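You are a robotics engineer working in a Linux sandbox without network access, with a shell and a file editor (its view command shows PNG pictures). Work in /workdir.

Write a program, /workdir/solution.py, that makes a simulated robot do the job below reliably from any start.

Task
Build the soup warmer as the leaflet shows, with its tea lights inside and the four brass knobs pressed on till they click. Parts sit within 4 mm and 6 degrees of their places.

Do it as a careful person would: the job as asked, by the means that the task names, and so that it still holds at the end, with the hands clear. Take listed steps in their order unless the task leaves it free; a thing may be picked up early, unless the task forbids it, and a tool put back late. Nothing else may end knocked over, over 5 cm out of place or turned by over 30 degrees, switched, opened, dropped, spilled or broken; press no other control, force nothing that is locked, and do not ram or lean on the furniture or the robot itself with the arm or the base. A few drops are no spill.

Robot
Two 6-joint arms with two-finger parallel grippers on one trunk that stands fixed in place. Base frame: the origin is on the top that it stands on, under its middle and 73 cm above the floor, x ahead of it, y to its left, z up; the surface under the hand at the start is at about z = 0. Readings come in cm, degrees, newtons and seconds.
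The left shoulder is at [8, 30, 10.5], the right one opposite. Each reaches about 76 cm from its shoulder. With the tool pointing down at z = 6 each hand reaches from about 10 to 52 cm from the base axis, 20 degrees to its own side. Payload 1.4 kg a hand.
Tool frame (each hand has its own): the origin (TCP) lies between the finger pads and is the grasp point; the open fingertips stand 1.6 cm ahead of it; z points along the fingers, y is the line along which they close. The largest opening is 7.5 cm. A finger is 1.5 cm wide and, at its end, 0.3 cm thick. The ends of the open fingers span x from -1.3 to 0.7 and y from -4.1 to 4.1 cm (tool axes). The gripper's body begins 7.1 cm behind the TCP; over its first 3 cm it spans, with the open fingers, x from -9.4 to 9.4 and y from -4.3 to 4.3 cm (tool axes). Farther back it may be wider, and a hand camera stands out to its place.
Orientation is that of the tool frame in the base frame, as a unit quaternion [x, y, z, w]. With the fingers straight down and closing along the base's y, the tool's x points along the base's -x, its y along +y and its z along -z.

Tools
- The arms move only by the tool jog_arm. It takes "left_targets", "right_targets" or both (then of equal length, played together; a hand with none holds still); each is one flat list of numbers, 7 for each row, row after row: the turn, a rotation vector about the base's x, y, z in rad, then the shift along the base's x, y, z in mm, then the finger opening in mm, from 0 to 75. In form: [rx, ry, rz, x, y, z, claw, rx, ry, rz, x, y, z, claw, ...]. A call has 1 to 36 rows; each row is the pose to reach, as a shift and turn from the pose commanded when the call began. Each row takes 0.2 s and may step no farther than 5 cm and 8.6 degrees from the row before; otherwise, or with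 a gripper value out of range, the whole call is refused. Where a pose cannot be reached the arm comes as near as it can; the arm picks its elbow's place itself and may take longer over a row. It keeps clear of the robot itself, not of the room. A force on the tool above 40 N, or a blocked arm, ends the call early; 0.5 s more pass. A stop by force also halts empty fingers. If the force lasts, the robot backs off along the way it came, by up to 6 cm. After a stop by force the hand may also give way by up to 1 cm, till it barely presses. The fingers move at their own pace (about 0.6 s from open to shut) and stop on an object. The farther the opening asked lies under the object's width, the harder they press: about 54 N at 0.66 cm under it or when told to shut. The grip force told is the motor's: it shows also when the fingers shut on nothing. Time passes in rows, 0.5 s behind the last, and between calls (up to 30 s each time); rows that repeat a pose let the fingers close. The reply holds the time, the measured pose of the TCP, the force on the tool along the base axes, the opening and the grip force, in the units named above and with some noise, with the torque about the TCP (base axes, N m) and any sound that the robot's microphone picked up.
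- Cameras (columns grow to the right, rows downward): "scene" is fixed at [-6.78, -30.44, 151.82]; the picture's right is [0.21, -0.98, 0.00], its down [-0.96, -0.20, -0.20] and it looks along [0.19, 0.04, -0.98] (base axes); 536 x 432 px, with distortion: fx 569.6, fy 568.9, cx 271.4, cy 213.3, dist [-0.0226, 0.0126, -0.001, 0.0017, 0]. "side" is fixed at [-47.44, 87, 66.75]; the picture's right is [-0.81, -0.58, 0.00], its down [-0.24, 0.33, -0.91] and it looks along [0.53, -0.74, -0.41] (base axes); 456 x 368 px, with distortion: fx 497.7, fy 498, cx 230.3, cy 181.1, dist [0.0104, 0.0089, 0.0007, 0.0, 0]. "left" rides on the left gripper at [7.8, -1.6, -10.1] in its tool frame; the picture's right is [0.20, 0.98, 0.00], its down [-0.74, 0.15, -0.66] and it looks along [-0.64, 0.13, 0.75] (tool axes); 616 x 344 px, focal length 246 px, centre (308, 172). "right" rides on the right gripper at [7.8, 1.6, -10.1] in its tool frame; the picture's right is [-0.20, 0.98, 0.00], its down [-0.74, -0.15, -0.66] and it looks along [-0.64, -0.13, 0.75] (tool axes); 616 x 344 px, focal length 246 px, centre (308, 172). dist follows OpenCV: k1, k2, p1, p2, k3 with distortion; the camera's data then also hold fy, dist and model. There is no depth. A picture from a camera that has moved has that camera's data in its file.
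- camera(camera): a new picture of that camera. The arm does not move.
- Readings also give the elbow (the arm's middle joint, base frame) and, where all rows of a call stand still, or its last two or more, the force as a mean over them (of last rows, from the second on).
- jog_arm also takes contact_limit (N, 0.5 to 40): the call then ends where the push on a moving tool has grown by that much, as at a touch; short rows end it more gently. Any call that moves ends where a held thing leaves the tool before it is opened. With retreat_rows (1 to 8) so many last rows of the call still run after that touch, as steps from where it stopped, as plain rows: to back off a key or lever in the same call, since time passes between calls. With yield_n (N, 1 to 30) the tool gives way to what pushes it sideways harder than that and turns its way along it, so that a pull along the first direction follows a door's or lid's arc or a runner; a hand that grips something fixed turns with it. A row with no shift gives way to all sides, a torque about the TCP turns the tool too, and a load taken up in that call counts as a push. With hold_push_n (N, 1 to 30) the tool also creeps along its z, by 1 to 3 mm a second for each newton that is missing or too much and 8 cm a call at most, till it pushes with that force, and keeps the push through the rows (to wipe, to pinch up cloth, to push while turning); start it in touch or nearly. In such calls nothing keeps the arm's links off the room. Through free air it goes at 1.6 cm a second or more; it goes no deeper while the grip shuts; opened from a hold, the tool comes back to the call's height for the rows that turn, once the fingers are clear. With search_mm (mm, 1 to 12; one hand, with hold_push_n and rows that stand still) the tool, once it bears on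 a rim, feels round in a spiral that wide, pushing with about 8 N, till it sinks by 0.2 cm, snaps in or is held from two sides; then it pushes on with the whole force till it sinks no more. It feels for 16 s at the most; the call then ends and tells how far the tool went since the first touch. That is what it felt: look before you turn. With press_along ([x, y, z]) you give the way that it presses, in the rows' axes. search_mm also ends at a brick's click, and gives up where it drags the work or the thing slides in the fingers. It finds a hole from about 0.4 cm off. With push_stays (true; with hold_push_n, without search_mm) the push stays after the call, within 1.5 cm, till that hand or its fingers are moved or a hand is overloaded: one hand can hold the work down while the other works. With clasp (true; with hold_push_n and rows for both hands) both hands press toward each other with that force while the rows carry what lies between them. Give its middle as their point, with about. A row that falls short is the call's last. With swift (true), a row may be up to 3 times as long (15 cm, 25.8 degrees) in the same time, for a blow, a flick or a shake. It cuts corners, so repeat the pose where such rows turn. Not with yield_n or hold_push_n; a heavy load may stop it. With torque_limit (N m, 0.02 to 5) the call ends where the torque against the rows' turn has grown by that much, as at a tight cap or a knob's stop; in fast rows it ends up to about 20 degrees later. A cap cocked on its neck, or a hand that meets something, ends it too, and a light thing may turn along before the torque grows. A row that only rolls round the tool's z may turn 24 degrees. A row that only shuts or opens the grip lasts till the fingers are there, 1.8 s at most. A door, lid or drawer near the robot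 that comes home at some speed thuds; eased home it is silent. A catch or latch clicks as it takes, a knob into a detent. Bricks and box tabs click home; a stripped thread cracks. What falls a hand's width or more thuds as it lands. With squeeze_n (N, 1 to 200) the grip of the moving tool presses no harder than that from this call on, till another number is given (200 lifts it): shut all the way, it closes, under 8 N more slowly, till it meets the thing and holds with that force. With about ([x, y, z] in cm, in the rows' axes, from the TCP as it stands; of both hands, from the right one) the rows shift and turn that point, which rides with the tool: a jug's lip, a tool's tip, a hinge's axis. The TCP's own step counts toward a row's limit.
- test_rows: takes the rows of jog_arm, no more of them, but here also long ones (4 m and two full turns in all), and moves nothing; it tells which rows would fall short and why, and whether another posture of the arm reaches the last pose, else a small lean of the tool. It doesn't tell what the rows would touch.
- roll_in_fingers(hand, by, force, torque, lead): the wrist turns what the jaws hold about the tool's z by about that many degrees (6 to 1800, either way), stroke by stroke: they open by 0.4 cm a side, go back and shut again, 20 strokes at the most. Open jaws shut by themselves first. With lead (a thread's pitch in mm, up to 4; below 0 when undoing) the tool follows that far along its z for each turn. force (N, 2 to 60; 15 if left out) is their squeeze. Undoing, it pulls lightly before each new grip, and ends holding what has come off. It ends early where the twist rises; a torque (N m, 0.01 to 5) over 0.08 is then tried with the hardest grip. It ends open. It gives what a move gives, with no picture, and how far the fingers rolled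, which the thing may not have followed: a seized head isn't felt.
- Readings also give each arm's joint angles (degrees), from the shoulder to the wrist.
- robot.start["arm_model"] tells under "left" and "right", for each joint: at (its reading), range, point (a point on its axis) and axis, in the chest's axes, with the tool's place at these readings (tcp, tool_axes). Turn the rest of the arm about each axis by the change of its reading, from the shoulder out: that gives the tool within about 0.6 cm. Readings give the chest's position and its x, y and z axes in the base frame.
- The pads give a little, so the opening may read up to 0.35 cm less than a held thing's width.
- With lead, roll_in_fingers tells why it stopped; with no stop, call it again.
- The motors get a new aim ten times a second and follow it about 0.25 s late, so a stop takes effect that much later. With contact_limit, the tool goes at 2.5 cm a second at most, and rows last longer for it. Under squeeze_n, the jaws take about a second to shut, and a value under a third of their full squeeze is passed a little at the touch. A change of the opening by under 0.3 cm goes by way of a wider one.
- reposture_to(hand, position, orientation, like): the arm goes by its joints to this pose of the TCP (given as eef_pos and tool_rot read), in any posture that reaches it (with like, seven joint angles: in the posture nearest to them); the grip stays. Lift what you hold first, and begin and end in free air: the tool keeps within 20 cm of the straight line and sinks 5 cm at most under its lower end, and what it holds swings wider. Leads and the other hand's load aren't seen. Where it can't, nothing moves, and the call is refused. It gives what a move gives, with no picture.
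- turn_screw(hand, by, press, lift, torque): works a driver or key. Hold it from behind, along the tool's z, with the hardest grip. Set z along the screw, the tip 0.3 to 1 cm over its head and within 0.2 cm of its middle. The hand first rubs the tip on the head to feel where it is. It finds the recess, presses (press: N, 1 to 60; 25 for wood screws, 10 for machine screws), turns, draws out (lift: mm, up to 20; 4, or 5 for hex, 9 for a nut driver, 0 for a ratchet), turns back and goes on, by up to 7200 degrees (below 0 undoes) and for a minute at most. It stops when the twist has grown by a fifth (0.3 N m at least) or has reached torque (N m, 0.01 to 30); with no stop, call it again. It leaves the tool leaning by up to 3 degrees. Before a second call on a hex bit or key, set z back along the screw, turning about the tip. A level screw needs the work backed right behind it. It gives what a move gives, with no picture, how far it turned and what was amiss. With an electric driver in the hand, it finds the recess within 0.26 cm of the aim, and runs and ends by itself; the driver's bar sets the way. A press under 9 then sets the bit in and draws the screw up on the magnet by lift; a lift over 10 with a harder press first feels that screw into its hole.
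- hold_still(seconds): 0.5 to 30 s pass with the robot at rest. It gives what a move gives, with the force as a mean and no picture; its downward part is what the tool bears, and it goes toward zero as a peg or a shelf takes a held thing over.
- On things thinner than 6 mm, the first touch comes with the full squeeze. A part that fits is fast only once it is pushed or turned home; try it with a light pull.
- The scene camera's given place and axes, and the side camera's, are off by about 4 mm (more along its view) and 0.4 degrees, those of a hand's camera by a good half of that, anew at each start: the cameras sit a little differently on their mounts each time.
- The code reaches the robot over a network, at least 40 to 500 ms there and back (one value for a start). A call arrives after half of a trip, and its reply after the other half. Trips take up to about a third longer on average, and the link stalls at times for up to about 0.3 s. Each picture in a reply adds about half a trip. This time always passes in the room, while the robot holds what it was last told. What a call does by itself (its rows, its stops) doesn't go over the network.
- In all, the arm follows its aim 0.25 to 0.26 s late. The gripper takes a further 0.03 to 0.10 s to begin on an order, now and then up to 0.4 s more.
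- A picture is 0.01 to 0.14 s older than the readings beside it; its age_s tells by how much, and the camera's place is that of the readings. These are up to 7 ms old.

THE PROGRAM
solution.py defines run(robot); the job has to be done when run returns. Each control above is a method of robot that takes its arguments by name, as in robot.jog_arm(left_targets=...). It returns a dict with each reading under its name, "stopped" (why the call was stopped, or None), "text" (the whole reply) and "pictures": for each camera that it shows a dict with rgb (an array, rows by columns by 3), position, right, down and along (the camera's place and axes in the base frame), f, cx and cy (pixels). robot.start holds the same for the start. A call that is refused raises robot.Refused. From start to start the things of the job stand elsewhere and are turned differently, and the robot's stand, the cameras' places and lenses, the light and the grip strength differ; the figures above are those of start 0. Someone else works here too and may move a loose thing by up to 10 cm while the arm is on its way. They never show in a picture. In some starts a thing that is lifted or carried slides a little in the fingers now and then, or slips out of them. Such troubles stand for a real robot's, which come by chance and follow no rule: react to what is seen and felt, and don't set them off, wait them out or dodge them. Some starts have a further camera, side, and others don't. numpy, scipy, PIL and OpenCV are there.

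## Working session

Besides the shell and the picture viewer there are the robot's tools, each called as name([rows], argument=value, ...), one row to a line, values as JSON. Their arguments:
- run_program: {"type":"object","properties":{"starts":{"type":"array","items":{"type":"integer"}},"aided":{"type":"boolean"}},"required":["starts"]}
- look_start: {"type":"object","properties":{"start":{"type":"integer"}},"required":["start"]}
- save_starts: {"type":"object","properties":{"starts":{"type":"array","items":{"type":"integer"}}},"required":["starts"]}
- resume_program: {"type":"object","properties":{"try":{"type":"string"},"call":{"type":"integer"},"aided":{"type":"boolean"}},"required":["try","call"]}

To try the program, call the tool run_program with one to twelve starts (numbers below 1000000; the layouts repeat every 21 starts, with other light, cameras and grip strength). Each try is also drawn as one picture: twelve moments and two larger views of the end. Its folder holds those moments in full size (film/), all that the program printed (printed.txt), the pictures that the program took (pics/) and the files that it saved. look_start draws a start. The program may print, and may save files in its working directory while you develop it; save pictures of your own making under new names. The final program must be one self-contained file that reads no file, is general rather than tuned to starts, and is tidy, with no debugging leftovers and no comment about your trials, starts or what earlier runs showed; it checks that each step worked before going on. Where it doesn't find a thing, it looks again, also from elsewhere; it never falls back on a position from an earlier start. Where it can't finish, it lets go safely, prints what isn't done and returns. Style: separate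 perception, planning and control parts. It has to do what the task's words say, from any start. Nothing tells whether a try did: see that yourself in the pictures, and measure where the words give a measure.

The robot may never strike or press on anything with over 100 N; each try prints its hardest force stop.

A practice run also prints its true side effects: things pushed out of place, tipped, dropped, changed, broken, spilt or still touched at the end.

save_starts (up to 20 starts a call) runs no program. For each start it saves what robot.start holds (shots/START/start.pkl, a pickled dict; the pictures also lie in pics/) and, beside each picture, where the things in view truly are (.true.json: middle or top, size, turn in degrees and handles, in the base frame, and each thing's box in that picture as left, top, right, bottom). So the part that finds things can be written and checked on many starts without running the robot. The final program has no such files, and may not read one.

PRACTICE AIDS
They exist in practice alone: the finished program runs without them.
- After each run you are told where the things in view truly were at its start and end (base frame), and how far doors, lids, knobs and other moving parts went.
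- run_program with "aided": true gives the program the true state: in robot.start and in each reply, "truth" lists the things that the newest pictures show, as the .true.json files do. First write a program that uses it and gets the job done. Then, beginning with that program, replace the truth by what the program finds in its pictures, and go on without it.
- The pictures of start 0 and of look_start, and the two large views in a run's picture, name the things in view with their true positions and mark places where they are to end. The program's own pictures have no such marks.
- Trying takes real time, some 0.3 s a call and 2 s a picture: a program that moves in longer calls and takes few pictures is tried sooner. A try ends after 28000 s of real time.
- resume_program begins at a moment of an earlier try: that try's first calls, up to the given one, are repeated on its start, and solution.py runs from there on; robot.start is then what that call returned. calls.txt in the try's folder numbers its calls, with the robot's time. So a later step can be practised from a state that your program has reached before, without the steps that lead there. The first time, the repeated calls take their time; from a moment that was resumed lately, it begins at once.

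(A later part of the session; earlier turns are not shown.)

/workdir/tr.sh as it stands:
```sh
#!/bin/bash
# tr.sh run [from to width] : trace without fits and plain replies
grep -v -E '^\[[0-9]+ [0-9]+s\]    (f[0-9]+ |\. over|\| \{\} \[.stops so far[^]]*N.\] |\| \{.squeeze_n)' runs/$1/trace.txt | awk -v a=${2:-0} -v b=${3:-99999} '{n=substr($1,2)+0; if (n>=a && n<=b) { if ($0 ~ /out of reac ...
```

run_program(starts=[113,114,116,118,119,120,121,122,123,124,125], aided=true)

```text
start 113: the program ran to its end; ended at 1231 s after 864 calls; force stops 0; side effects: none; picture: runs/033_start113/film.png
truly, at the start (base frame, cm): warmer base middle [34.3, -5.4, 4.8], turned -89.0 degrees; candle cup middle [19.7, 4.9, 0.9], turned -25.0 degrees; tea light middle [-0.3, 11.3, 0.9], turned 89.0 degrees; candle cup middle [19.6, 46.3, 0.9], turned 26.0 degrees; tea light middle [7.4, 10.3, 0.9], turned -64.0 degrees; candle cup middle [22.5, -11.2, 0.9], turned 74.0 degrees; tea light middle [39.1, 9.5, 0.9], turned -1.0 degrees; long flower tile middle [39.2, -35.5, 3.7], turned -90.0 degrees; long flower tile middle [33.8, -35.5, 3.7], turned -90.0 degrees; short flower tile middle [28.0, -28.7, 3.7], turned -90.0 degrees; short flower tile middle [28.0, -42.3, 3.7], turned -90.0 degrees; warmer grate middle [34.0, 25.5, 2.4], turned -90.0 degrees; brass corner knob middle [43.1, -34.4, 1.3], turned 131.0 degrees; brass corner knob middle [14.2, -24.6, 1.8], turned -140.0 degrees; brass corner knob middle [20.0, -52.9, 0.9], turned -24.0 degrees; brass corner knob middle [8.8, -43.3, 1.1], turned -93.0 degrees
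truly, at the end (base frame, cm): warmer base middle [34.3, -5.4, 4.8], turned -89.0 degrees; candle cup middle [34.4, -5.3, 2.7], turned -53.0 degrees; tea light middle [34.3, -11.4, 3.1], turned 120.0 degrees; candle cup middle [34.2, 0.5, 2.7], turned -62.0 degrees; tea light middle [34.4, 0.5, 3.1], turned -47.0 degrees; candle cup middle [34.4, -11.4, 2.7], turned 61.0 degrees; tea light middle [34.4, -5.3, 3.1], turned 32.0 degrees; long flower tile middle [28.8, -5.5, 4.6], turned 91.0 degrees; long flower tile middle [39.8, -5.2, 4.6], turned 91.0 degrees; short flower tile middle [34.6, -15.4, 4.6], turned -179.0 degrees; short flower tile middle [34.2, 4.6, 4.6], turned 1.0 degrees; warmer grate middle [34.3, -5.5, 8.1], turned -89.0 degrees; brass corner knob middle [29.0, -15.5, 9.4], turned 167.0 degrees; brass corner knob middle [40.0, -15.3, 9.4], turned 12.0 degrees; brass corner knob middle [39.6, 4.7, 9.4], turned -128.0 degrees; brass corner knob middle [28.6, 4.5, 9.4], turned 55.0 degrees
seated 15 calls 864 time 1231.2 cpu 128 | 699 the right arm stopped in row 8 (right hand): the held thing

start 114: the program ran to its end; ended at 1019 s after 828 calls; force stops 0; side effects: none; picture: runs/033_start114/film.png
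truly, at the start (base frame, cm): warmer base middle [33.5, -0.3, 4.8], turned -88.0 degrees; candle cup middle [28.2, 39.5, 1.8], turned -90.0 degrees; tea light middle [21.5, 5.0, 0.9], turned 14.0 degrees; candle cup middle [28.2, 30.5, 1.8], turned -90.0 degrees; tea light middle [17.6, 34.0, 1.4], turned 179.0 degrees; candle cup middle [18.6, -2.6, 0.9], turned -65.0 degrees; tea light middle [17.2, 17.3, 1.3], turned 171.0 degrees; long flower tile middle [44.2, -30.5, 3.7], turned -90.0 degrees; long flower tile middle [38.8, -30.5, 3.7], turned -90.0 degrees; short flower tile middle [33.0, -23.7, 3.7], turned -90.0 degrees; short flower tile middle [33.0, -37.3, 3.7], turned -90.0 degrees; warmer grate middle [39.0, 30.5, 2.4], turned -90.0 degrees; brass corner knob middle [23.6, -13.0, 0.9], turned -70.0 degrees; brass corner knob middle [51.8, -24.6, 0.9], turned 147.0 degrees; brass corner knob middle [12.4, 5.5, 0.9], turned 105.0 degrees; brass corner knob middle [14.1, -24.9, 0.9], turned -70.0 degrees
truly, at the end (base frame, cm): warmer base middle [33.5, -0.4, 4.8], turned -88.0 degrees; candle cup middle [33.3, -0.3, 2.7], turned -178.0 degrees; tea light middle [33.1, 5.7, 3.1], turned 48.0 degrees; candle cup middle [33.2, 5.6, 2.7], turned -131.0 degrees; tea light middle [33.7, -6.5, 3.1], turned -31.0 degrees; candle cup middle [33.6, -6.5, 2.7], turned -92.0 degrees; tea light middle [33.3, -0.3, 3.1], turned 146.0 degrees; long flower tile middle [28.0, -0.5, 4.6], turned -88.0 degrees; long flower tile middle [39.0, -0.1, 4.6], turned -88.0 degrees; short flower tile middle [33.2, 9.7, 4.6], turned -178.0 degrees; short flower tile middle [33.9, -10.4, 4.6], turned 2.0 degrees; warmer grate middle [33.5, -0.3, 8.1], turned -88.0 degrees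; brass corner knob middle [38.6, 9.8, 9.4], turned 27.0 degrees; brass corner knob middle [28.3, -10.5, 9.4], turned -91.0 degrees; brass corner knob middle [27.6, 9.5, 9.4], turned 137.0 degrees; brass corner knob middle [39.3, -10.2, 9.4], turned 83.0 degrees
seated 15 calls 828 time 1018.5 cpu 140 | 776 a knob does not go into its seat

start 116: the program ran to its end; ended at 1563 s after 1092 calls; force stops 0; side effects: none; picture: runs/033_start116/film.png
truly, at the start (base frame, cm): warmer base middle [30.0, -5.0, 4.8], turned -94.0 degrees; candle cup middle [2.9, 14.1, 0.9], turned 111.0 degrees; tea light middle [42.5, 6.6, 0.9], turned 161.0 degrees; candle cup middle [19.6, 44.8, 1.4], turned 20.0 degrees; tea light middle [20.0, 35.2, 1.8], turned -103.0 degrees; candle cup middle [9.1, -5.2, 0.9], turned 114.0 degrees; tea light middle [18.1, 20.0, 1.6], turned -174.0 degrees; long flower tile middle [44.2, -35.5, 3.7], turned -90.0 degrees; long flower tile middle [38.8, -35.5, 3.7], turned -90.0 degrees; short flower tile middle [33.0, -28.7, 3.7], turned -90.0 degrees; short flower tile middle [33.0, -42.3, 3.7], turned -90.0 degrees; warmer grate middle [38.5, 29.3, 2.4], turned -90.0 degrees; brass corner knob middle [16.8, -4.4, 0.9], turned -166.0 degrees; brass corner knob middle [41.3, -14.9, 0.9], turned 170.0 degrees; brass corner knob middle [14.0, -30.9, 0.9], turned -153.0 degrees; beech board middle [32.5, 29.3, 1.1], turned -90.0 degrees
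truly, at the end (base frame, cm): warmer base middle [30.0, -5.0, 4.8], turned -94.0 degrees; candle cup middle [29.9, -5.0, 2.7], turned 91.0 degrees; tea light middle [29.9, -5.1, 3.1], turned 126.0 degrees; candle cup middle [30.3, 0.9, 2.7], turned -117.0 degrees; tea light middle [30.3, 0.9, 3.1], turned 166.0 degrees; candle cup middle [29.5, -11.1, 2.7], turned 109.0 degrees; tea light middle [29.5, -11.2, 3.1], turned 158.0 degrees; long flower tile middle [24.6, -4.6, 4.6], turned 86.0 degrees; long flower tile middle [39.1, -35.7, 2.8], turned -80.0 degrees; short flower tile middle [33.4, -27.9, 3.7], turned -84.0 degrees; short flower tile middle [34.7, -41.4, 3.7], turned -85.0 degrees; warmer grate middle [38.5, 29.3, 2.4], turned -90.0 degrees; brass corner knob middle [16.8, -4.4, 0.9], turned -166.0 degrees; brass corner knob middle [41.3, -14.9, 0.9], turned 170.0 degrees; brass corner knob middle [14.0, -30.9, 0.9], turned -153.0 degrees; brass corner knob middle [27.4, -49.1, 1.8], turned 88.0 degrees
Not done, because no long tile was found. Still to be fitted: 1 x long tile, 2 x short tile, 1 x grate, 4 x knob.
seated 7 calls 1092 time 1562.8 cpu 198 | 453 a long tile cannot be seated as it is held | 539 no long tile was found | 625 no long tile was found | 711 no long tile was found | 789 no long tile was found | 865 no long tile was found | 946 no long tile was found | 1019 no long tile

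start 118: the program ran to its end; ended at 1087 s after 809 calls; force stops 0; side effects: none; picture: runs/033_start118/film.png
truly, at the start (base frame, cm): warmer base middle [35.6, -20.9, 4.8], turned -100.0 degrees; candle cup middle [20.5, -16.0, 0.9], turned -147.0 degrees; tea light middle [21.6, 25.0, 1.6], turned -61.0 degrees; candle cup middle [28.2, 10.5, 1.8], turned -90.0 degrees; tea light middle [9.0, 1.3, 0.9], turned 161.0 degrees; candle cup middle [25.7, -2.9, 1.8], turned 141.0 degrees; tea light middle [9.6, 11.4, 0.9], turned -154.0 degrees; long flower tile middle [44.2, -50.5, 3.7], turned -90.0 degrees; long flower tile middle [38.8, -50.5, 3.7], turned -90.0 degrees; short flower tile middle [33.0, -43.7, 3.7], turned -90.0 degrees; short flower tile middle [33.0, -57.3, 3.7], turned -90.0 degrees; warmer grate middle [39.0, 10.5, 2.4], turned -90.0 degrees; brass corner knob middle [25.8, -63.0, 1.8], turned -20.0 degrees; brass corner knob middle [32.2, -65.6, 1.3], turned 23.0 degrees; brass corner knob middle [58.3, -47.6, 0.9], turned 37.0 degrees; brass corner knob middle [20.9, -62.7, 1.8], turned -5.0 degrees
truly, at the end (base frame, cm): warmer base middle [35.6, -20.9, 4.8], turned -100.0 degrees; candle cup middle [35.5, -21.0, 2.7], turned -175.0 degrees; tea light middle [36.6, -15.2, 3.1], turned 90.0 degrees; candle cup middle [34.5, -26.8, 2.7], turned -116.0 degrees; tea light middle [34.5, -26.7, 3.1], turned 120.0 degrees; candle cup middle [36.6, -15.1, 2.7], turned 99.0 degrees; tea light middle [35.6, -20.9, 3.1], turned 163.0 degrees; long flower tile middle [41.0, -21.8, 4.6], turned 80.0 degrees; long flower tile middle [30.1, -19.9, 4.6], turned 80.0 degrees; short flower tile middle [33.8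, -30.8, 4.6], turned -10.0 degrees; short flower tile middle [37.4, -11.1, 4.6], turned -10.0 degrees; warmer grate middle [35.5, -20.8, 8.1], turned -100.0 degrees; brass corner knob middle [42.7, -12.1, 9.4], turned -174.0 degrees; brass corner knob middle [31.9, -10.1, 9.4], turned 137.0 degrees; brass corner knob middle [39.2, -31.7, 9.4], turned 46.0 degrees; brass corner knob middle [28.4, -29.8, 9.4], turned 58.0 degrees
seated 15 calls 809 time 1086.7 cpu 108 | 627 the right arm stopped in row 10 (right hand): the held thing

start 119: the program ran to its end; ended at 1304 s after 885 calls; force stops 0; side effects: none; picture: runs/033_start119/film.png
truly, at the start (base frame, cm): warmer base middle [36.1, 22.7, 4.8], turned -92.0 degrees; candle cup middle [27.3, 64.8, 1.7], turned -84.0 degrees; tea light middle [21.5, 63.0, 1.8], turned -90.0 degrees; candle cup middle [28.2, 50.5, 1.8], turned -90.0 degrees; tea light middle [7.1, 48.7, 0.9], turned -43.0 degrees; candle cup middle [24.0, 41.2, 1.8], turned -7.0 degrees; tea light middle [17.0, 24.0, 0.9], turned -82.0 degrees; long flower tile middle [42.9, -9.4, 3.7], turned -92.0 degrees; long flower tile middle [37.5, -9.2, 3.7], turned -92.0 degrees; short flower tile middle [31.9, -2.3, 3.7], turned -92.0 degrees; short flower tile middle [31.5, -15.9, 3.7], turned -92.0 degrees; warmer grate middle [39.0, 50.5, 2.4], turned -90.0 degrees; brass corner knob middle [35.4, 4.2, 1.8], turned 75.0 degrees; brass corner knob middle [22.3, 12.8, 0.9], turned -130.0 degrees; brass corner knob middle [29.6, -24.9, 1.1], turned 1.0 degrees; brass corner knob middle [22.2, -31.1, 0.9], turned -123.0 degrees
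truly, at the end (base frame, cm): warmer base middle [36.1, 22.7, 4.8], turned -92.0 degrees; candle cup middle [36.0, 22.6, 2.7], turned -159.0 degrees; tea light middle [35.8, 16.5, 3.1], turned -177.0 degrees; candle cup middle [36.2, 28.7, 2.7], turned -92.0 degrees; tea light middle [35.9, 22.6, 3.1], turned -164.0 degrees; candle cup middle [35.9, 16.6, 2.7], turned -69.0 degrees; tea light middle [36.1, 28.6, 3.1], turned -68.0 degrees; long flower tile middle [41.6, 22.6, 4.6], turned -92.0 degrees; long flower tile middle [30.5, 22.9, 4.6], turned -92.0 degrees; short flower tile middle [35.8, 12.7, 4.6], turned -2.0 degrees; short flower tile middle [36.4, 32.7, 4.6], turned -2.0 degrees; warmer grate middle [36.0, 22.7, 8.1], turned -92.0 degrees; brass corner knob middle [30.3, 12.9, 9.4], turned 89.0 degrees; brass corner knob middle [30.9, 32.9, 9.4], turned -42.0 degrees; brass corner knob middle [41.3, 12.6, 9.4], turned -168.0 degrees; brass corner knob middle [41.9, 32.6, 9.4], turned 27.0 degrees
seated 15 calls 885 time 1303.6 cpu 116 |

start 120: the program ran to its end; ended at 1357 s after 1196 calls; force stops 1, the hardest at 40 N; side effects: none; picture: runs/033_start120/film.png
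truly, at the start (base frame, cm): warmer base middle [31.7, 7.9, 4.8], turned -87.0 degrees; candle cup middle [19.1, 44.8, 1.8], turned -163.0 degrees; tea light middle [23.5, 56.5, 0.9], turned 5.0 degrees; candle cup middle [44.1, 19.5, 0.9], turned -82.0 degrees; tea light middle [19.3, 15.9, 0.9], turned -29.0 degrees; candle cup middle [19.4, 26.0, 1.8], turned -100.0 degrees; tea light middle [19.0, 0.7, 0.9], turned 177.0 degrees; long flower tile middle [44.2, -20.5, 3.7], turned -90.0 degrees; long flower tile middle [38.8, -20.5, 3.7], turned -90.0 degrees; short flower tile middle [33.0, -13.7, 3.7], turned -90.0 degrees; short flower tile middle [33.0, -27.3, 3.7], turned -90.0 degrees; warmer grate middle [37.6, 38.8, 2.4], turned -89.0 degrees; brass corner knob middle [11.7, -10.7, 0.9], turned 59.0 degrees; brass corner knob middle [51.6, -18.0, 0.9], turned 114.0 degrees; brass corner knob middle [17.9, -19.1, 1.3], turned -15.0 degrees; brass corner knob middle [45.2, -5.4, 1.3], turned 59.0 degrees
truly, at the end (base frame, cm): warmer base middle [31.8, 7.9, 4.8], turned -87.0 degrees; candle cup middle [31.8, 8.0, 2.7], turned 123.0 degrees; tea light middle [31.6, 14.1, 3.1], turned -98.0 degrees; candle cup middle [31.4, 14.0, 2.7], turned -124.0 degrees; tea light middle [32.1, 1.9, 3.1], turned 35.0 degrees; candle cup middle [32.0, 2.0, 2.7], turned -157.0 degrees; tea light middle [31.9, 8.0, 3.1], turned -126.0 degrees; long flower tile middle [37.3, 8.3, 4.6], turned -87.0 degrees; long flower tile middle [26.3, 7.8, 4.6], turned -87.0 degrees; short flower tile middle [31.3, 18.0, 4.6], turned 3.0 degrees; short flower tile middle [32.2, -2.0, 4.6], turned -177.0 degrees; warmer grate middle [31.7, 7.9, 8.1], turned -87.0 degrees;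 brass corner knob middle [26.7, -2.3, 9.4], turned 47.0 degrees; brass corner knob middle [37.7, -1.8, 9.4], turned 162.0 degrees; brass corner knob middle [25.8, 17.7, 9.4], turned 159.0 degrees; brass corner knob middle [36.8, 18.2, 9.4], turned 131.0 degrees
seated 15 calls 1196 time 1357.3 cpu 132 | 661 a long tile does not go into its seat

start 121: the program ran to its end; ended at 1268 s after 857 calls; force stops 0; side effects: none; picture: runs/033_start121/film.png
truly, at the start (base frame, cm): warmer base middle [26.7, 19.9, 4.8], turned -73.0 degrees; candle cup middle [25.4, 53.7, 1.8], turned 93.0 degrees; tea light middle [27.7, 42.5, 1.8], turned -130.0 degrees; candle cup middle [4.3, 46.1, 0.9], turned -108.0 degrees; tea light middle [31.7, 66.1, 1.3], turned 112.0 degrees; candle cup middle [5.9, 63.4, 0.9], turned 93.0 degrees; tea light middle [21.1, 36.8, 1.8], turned 83.0 degrees; long flower tile middle [43.0, -10.5, 3.7], turned -89.0 degrees; long flower tile middle [37.6, -10.6, 3.7], turned -89.0 degrees; short flower tile middle [31.7, -3.9, 3.7], turned -89.0 degrees; short flower tile middle [32.0, -17.5, 3.7], turned -89.0 degrees; warmer grate middle [39.0, 50.5, 2.4], turned -90.0 degrees; brass corner knob middle [11.6, 16.8, 0.9], turned -91.0 degrees; brass corner knob middle [45.0, 21.2, 0.9], turned 56.0 degrees; brass corner knob middle [9.3, 5.8, 0.9], turned -26.0 degrees; brass corner knob middle [28.3, -9.5, 1.8], turned 95.0 degrees
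truly, at the end (base frame, cm): warmer base middle [26.7, 19.9, 4.8], turned -73.0 degrees; candle cup middle [26.8, 19.8, 2.7], turned 17.0 degrees; tea light middle [26.8, 19.9, 3.1], turned 167.0 degrees; candle cup middle [28.6, 14.2, 2.7], turned 104.0 degrees; tea light middle [28.5, 14.1, 3.1], turned -20.0 degrees; candle cup middle [24.9, 25.5, 2.7], turned -40.0 degrees; tea light middle [24.8, 25.4, 3.1], turned -6.0 degrees; long flower tile middle [21.5, 18.3, 4.6], turned -73.0 degrees; long flower tile middle [32.0, 21.5, 4.6], turned -73.0 degrees; short flower tile middle [23.7, 29.4, 4.6], turned 17.0 degrees; short flower tile middle [29.7, 10.3, 4.6], turned -163.0 degrees; warmer grate middle [26.7, 19.8, 8.1], turned -73.0 degrees; brass corner knob middle [35.0, 11.9, 9.4], turned -88.0 degrees; brass corner knob middle [24.4, 8.7, 9.4], turned -1.0 degrees; brass corner knob middle [29.0, 31.0, 9.4], turned 37.0 degrees; brass corner knob middle [18.5, 27.8, 9.4], turned -172.0 degrees
seated 15 calls 857 time 1267.8 cpu 111 |

start 122: the program ran to its end; ended at 1188 s after 892 calls; force stops 0; side effects: none; picture: runs/033_start122/film.png
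truly, at the start (base frame, cm): warmer base middle [36.4, -8.7, 4.8], turned -101.0 degrees; candle cup middle [25.8, 41.8, 0.9], turned -50.0 degrees; tea light middle [14.1, 22.2, 0.9], turned 72.0 degrees; candle cup middle [22.1, 10.1, 1.8], turned -169.0 degrees; tea light middle [37.5, 41.1, 0.9], turned -89.0 degrees; candle cup middle [12.1, -2.6, 0.9], turned 18.0 degrees; tea light middle [13.4, 7.4, 0.9], turned -51.0 degrees; long flower tile middle [44.2, -40.5, 3.7], turned -90.0 degrees; long flower tile middle [38.8, -40.5, 3.7], turned -90.0 degrees; short flower tile middle [33.0, -33.7, 3.7], turned -90.0 degrees; short flower tile middle [33.0, -47.3, 3.7], turned -90.0 degrees; warmer grate middle [39.0, 20.5, 2.4], turned -90.0 degrees; brass corner knob middle [59.9, -40.2, 0.9], turned -87.0 degrees; brass corner knob middle [29.2, -38.0, 1.8], turned 110.0 degrees; brass corner knob middle [13.6, -43.0, 0.9], turned -10.0 degrees; brass corner knob middle [38.5, -22.6, 0.9], turned 120.0 degrees
truly, at the end (base frame, cm): warmer base middle [36.4, -8.7, 4.8], turned -101.0 degrees; candle cup middle [37.7, -2.7, 2.7], turned -136.0 degrees; tea light middle [36.4, -8.8, 3.1], turned 16.0 degrees; candle cup middle [36.3, -8.8, 2.7], turned 165.0 degrees; tea light middle [37.7, -2.9, 3.1], turned -145.0 degrees; candle cup middle [35.2, -14.7, 2.7], turned -6.0 degrees; tea light middle [35.3, -14.8, 3.1], turned -77.0 degrees; long flower tile middle [41.8, -9.7, 4.6], turned 79.0 degrees; long flower tile middle [31.0, -7.5, 4.6], turned 79.0 degrees; short flower tile middle [34.5, -18.5, 4.6], turned -11.0 degrees; short flower tile middle [38.4, 1.1, 4.6], turned -11.0 degrees; warmer grate middle [36.3, -8.6, 8.1], turned -101.0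 degrees; brass corner knob middle [32.9, 2.2, 9.4], turned -24.0 degrees; brass corner knob middle [29.0, -17.4, 9.4], turned 143.0 degrees; brass corner knob middle [39.8, -19.5, 9.4], turned 114.0 degrees; brass corner knob middle [43.7, 0.1, 9.4], turned -84.0 degrees
seated 15 calls 892 time 1188.4 cpu 114 |

start 123: the program ran to its end; ended at 950 s after 733 calls; force stops 0; side effects: none; picture: runs/033_start123/film.png
truly, at the start (base frame, cm): warmer base middle [30.0, 13.7, 4.8], turned 174.0 degrees; candle cup middle [39.9, 31.4, 0.9], turned 16.0 degrees; tea light middle [23.4, 54.6, 1.8], turned -116.0 degrees; candle cup middle [5.5, 52.6, 0.9], turned 84.0 degrees; tea light middle [20.8, 44.2, 1.8], turned -176.0 degrees; candle cup middle [15.3, 33.1, 0.9], turned 154.0 degrees; tea light middle [14.5, 44.9, 0.9], turned 46.0 degrees; long flower tile middle [44.2, -10.5, 3.7], turned -90.0 degrees; long flower tile middle [38.8, -10.5, 3.7], turned -90.0 degrees; short flower tile middle [33.0, -3.7, 3.7], turned -90.0 degrees; short flower tile middle [33.0, -17.3, 3.7], turned -90.0 degrees; warmer grate middle [39.0, 50.5, 2.4], turned -90.0 degrees; brass corner knob middle [8.9, 3.1, 0.9], turned -68.0 degrees; brass corner knob middle [20.6, 26.5, 0.9], turned 126.0 degrees; brass corner knob middle [20.5, -21.9, 1.8], turned 60.0 degrees; brass corner knob middle [26.5, -7.2, 1.8], turned 102.0 degrees
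truly, at the end (base frame, cm): warmer base middle [30.0, 13.7, 4.8], turned 174.0 degrees; candle cup middle [24.0, 14.3, 2.7], turned -5.0 degrees; tea light middle [29.8, 13.6, 3.1], turned 149.0 degrees; candle cup middle [29.9, 13.7, 2.7], turned -41.0 degrees; tea light middle [24.0, 14.3, 3.1], turned 103.0 degrees; candle cup middle [35.9, 13.0, 2.7], turned 134.0 degrees; tea light middle [35.8, 12.9, 3.1], turned -79.0 degrees; long flower tile middle [29.5, 8.3, 4.6], turned 174.0 degrees; long flower tile middle [30.6, 19.2, 4.6], turned -6.0 degrees; short flower tile middle [40.0, 12.8, 4.6], turned -96.0 degrees; short flower tile middle [20.1, 14.8, 4.6], turned -96.0 degrees; warmer grate middle [29.9, 13.7, 8.1], turned 174.0 degrees; brass corner knob middle [19.4, 9.3, 9.4], turned -44.0 degrees; brass corner knob middle [40.5, 18.2, 9.4], turned 46.0 degrees; brass corner knob middle [39.3, 7.2, 9.4], turned 115.0 degrees; brass corner knob middle [20.6, 20.2, 9.4], turned 141.0 degrees
seated 15 calls 733 time 949.4 cpu 92 |

start 124: the program ran to its end; ended at 972 s after 751 calls; force stops 0; side effects: none; picture: runs/033_start124/film.png
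truly, at the start (base frame, cm): warmer base middle [35.7, 1.3, 4.8], turned 74.0 degrees; candle cup middle [34.0, 49.7, 0.9], turned 39.0 degrees; tea light middle [13.1, 46.3, 0.9], turned -155.0 degrees; candle cup middle [17.9, -2.8, 0.9], turned -106.0 degrees; tea light middle [11.6, 13.6, 0.9], turned -163.0 degrees; candle cup middle [20.4, 5.7, 0.9], turned 50.0 degrees; tea light middle [21.5, 17.9, 1.8], turned -93.0 degrees; long flower tile middle [43.0, -29.9, 3.7], turned -92.0 degrees; long flower tile middle [37.6, -29.8, 3.7], turned -92.0 degrees; short flower tile middle [32.0, -22.8, 3.7], turned -92.0 degrees; short flower tile middle [31.6, -36.4, 3.7], turned -92.0 degrees; warmer grate middle [39.0, 30.5, 2.4], turned -90.0 degrees; brass corner knob middle [22.8, -32.4, 1.8], turned -56.0 degrees; brass corner knob middle [15.8, -8.9, 0.9], turned -44.0 degrees; brass corner knob middle [5.9, -45.4, 0.9], turned -89.0 degrees; brass corner knob middle [27.3, -36.0, 1.8], turned -128.0 degrees
truly, at the end (base frame, cm): warmer base middle [35.7, 1.3, 4.8], turned 74.0 degrees; candle cup middle [35.8, 1.4, 2.7], turned -47.0 degrees; tea light middle [33.8, -4.5, 3.1], turned 70.0 degrees; candle cup middle [33.9, -4.5, 2.7], turned -122.0 degrees; tea light middle [35.7, 1.3, 3.1], turned -164.0 degrees; candle cup middle [37.4, 7.0, 2.7], turned 46.0 degrees; tea light middle [37.5, 7.1, 3.1], turned -90.0 degrees; long flower tile middle [30.4, 2.9, 4.6], turned -106.0 degrees; long flower tile middle [41.0, -0.2, 4.6], turned -106.0 degrees; short flower tile middle [38.6, 10.9, 4.6], turned 164.0 degrees; short flower tile middle [32.9, -8.3, 4.6], turned -16.0 degrees; warmer grate middle [35.6, 1.4, 8.1], turned -106.0 degrees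; brass corner knob middle [33.2, 12.4, 9.4], turned 48.0 degrees; brass corner knob middle [27.6, -6.8, 9.4], turned -45.0 degrees; brass corner knob middle [43.8, 9.3, 9.4], turned 135.0 degrees; brass corner knob middle [38.1, -9.9, 9.4], turned -83.0 degrees
seated 15 calls 751 time 972.3 cpu 104 |

start 125: the program ran to its end; ended at 1098 s after 775 calls; force stops 0; side effects: none; picture: runs/033_start125/film.png
truly, at the start (base frame, cm): warmer base middle [29.2, -21.2, 4.8], turned 157.0 degrees; candle cup middle [21.3, 29.5, 0.9], turned 162.0 degrees; tea light middle [6.3, 13.5, 0.9], turned -87.0 degrees; candle cup middle [11.5, 1.2, 0.9], turned -141.0 degrees; tea light middle [43.9, -5.8, 0.9], turned -50.0 degrees; candle cup middle [26.0, 0.2, 1.8], turned 5.0 degrees; tea light middle [22.7, 10.8, 1.8], turned 5.0 degrees; long flower tile middle [44.2, -50.5, 3.7], turned -90.0 degrees; long flower tile middle [38.8, -50.5, 3.7], turned -90.0 degrees; short flower tile middle [33.0, -43.7, 3.7], turned -90.0 degrees; short flower tile middle [33.0, -57.3, 3.7], turned -90.0 degrees; warmer grate middle [39.0, 10.5, 2.4], turned -90.0 degrees; brass corner knob middle [4.4, -47.0, 0.9], turned -97.0 degrees; brass corner knob middle [15.7, -32.6, 1.1], turned -148.0 degrees; brass corner knob middle [25.6, -37.3, 1.8], turned -112.0 degrees; brass corner knob middle [12.7, -70.0, 0.9], turned -18.0 degrees
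truly, at the end (base frame, cm): warmer base middle [29.2, -21.2, 4.8], turned 157.0 degrees; candle cup middle [34.6, -23.7, 2.7], turned 34.0 degrees; tea light middle [23.7, -18.9, 3.1], turned -170.0 degrees; candle cup middle [29.2, -21.3, 2.7], turned 165.0 degrees; tea light middle [34.7, -23.8, 3.1], turned -120.0 degrees; candle cup middle [23.6, -18.8, 2.7], turned -32.0 degrees; tea light middle [29.4, -21.3, 3.1], turned -34.0 degrees; long flower tile middle [27.1, -26.3, 4.6], turned -23.0 degrees; long flower tile middle [31.5, -16.2, 4.6], turned -23.0 degrees; short flower tile middle [20.1, -17.3, 4.6], turned 67.0 degrees; short flower tile middle [38.4, -25.1, 4.6], turned 67.0 degrees; warmer grate middle [29.3, -21.3, 8.1], turned -23.0 degrees; brass corner knob middle [40.6, -20.1, 9.4], turned 46.0 degrees; brass corner knob middle [17.8, -22.3, 9.4], turned 172.0 degrees; brass corner knob middle [22.2, -12.2, 9.4], turned -47.0 degrees; brass corner knob middle [36.2, -30.2, 9.4], turned 49.0 degrees
seated 15 calls 775 time 1098.3 cpu 101 |
```

```bash
cd /workdir; ./tr.sh 033_start116 380 480 150 | head -150
```

```text
[384] . in [-1.2 0.4 7.8 -0. -0.7 0. ] 0.65 0.78 [0. 0.]
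[386] confirm tl 1 right
[387] -> truth [29.5, -11.2, 3.1] y158.0 T0 SEATED
[387] examine long tile[44.2 -35.5 3.7]T0 right
[394] -> truth [44.2, -35.5, 3.7] y-90.0 T0 long tile[43.7 -35.6 3.7]T0r+0.04 long tile[38.8 -35.5 3.7]T0
[394] pick right long tile[43.7 -35.6 3.7]T0r c2.2 ->1 [24.5 -4.5 4.6]T0 pitch5
[406] seat 1
[419] . in [0.3 0.2 68.2 -0.1 0. -0. ] 7.0 6.83 [0. 0.]
[423] . in [-0.4 0.8 53.2 -0.3 -0.2 -0. ] 5.3 5.35 [0. 0.]
[425] . in [-1. 0.1 39.5 -0.4 -0.4 -0.2] 3.8 4.02 [0. 0.]
[428] . in [0.7 -0.9 0.9 -0.1 -0.3 -0.2] -0.15 0.15 [0. 0.]
[430] confirm long tile 1 right
[431] -> truth [24.6, -4.6, 4.6] y86.0 T0 SEATED
[431] examine long tile[38.8 -35.5 3.7]T0 right
[438] -> truth [38.8, -35.5, 3.7] y-90.0 T0 long tile[38.3 -35.6 3.7]T0r+0.04
[438] pick right long tile[38.3 -35.6 3.7]T0r c2.3 ->0 [35.4 -5.3 4.6]T0 pitch0
[448] seat 0
[453] TROUBLE a long tile cannot be seated as it is held
[453] -> truth [35.3, -5.5, 13.0] y86.0 T7 NOT
[453] recover
[453] set_down
[459] | {'contact_limit': 15} ["stopped in row 7 (right hand): the force on the tool changed by as much as was asked; the commanded pose now lies on t
[461] examine long tile[38.3 -35.6 3.7]T0r right
[467] miss
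[467] -> truth [39.1, -35.7, 2.8] y-80.0 T90
[467] search long tile
```

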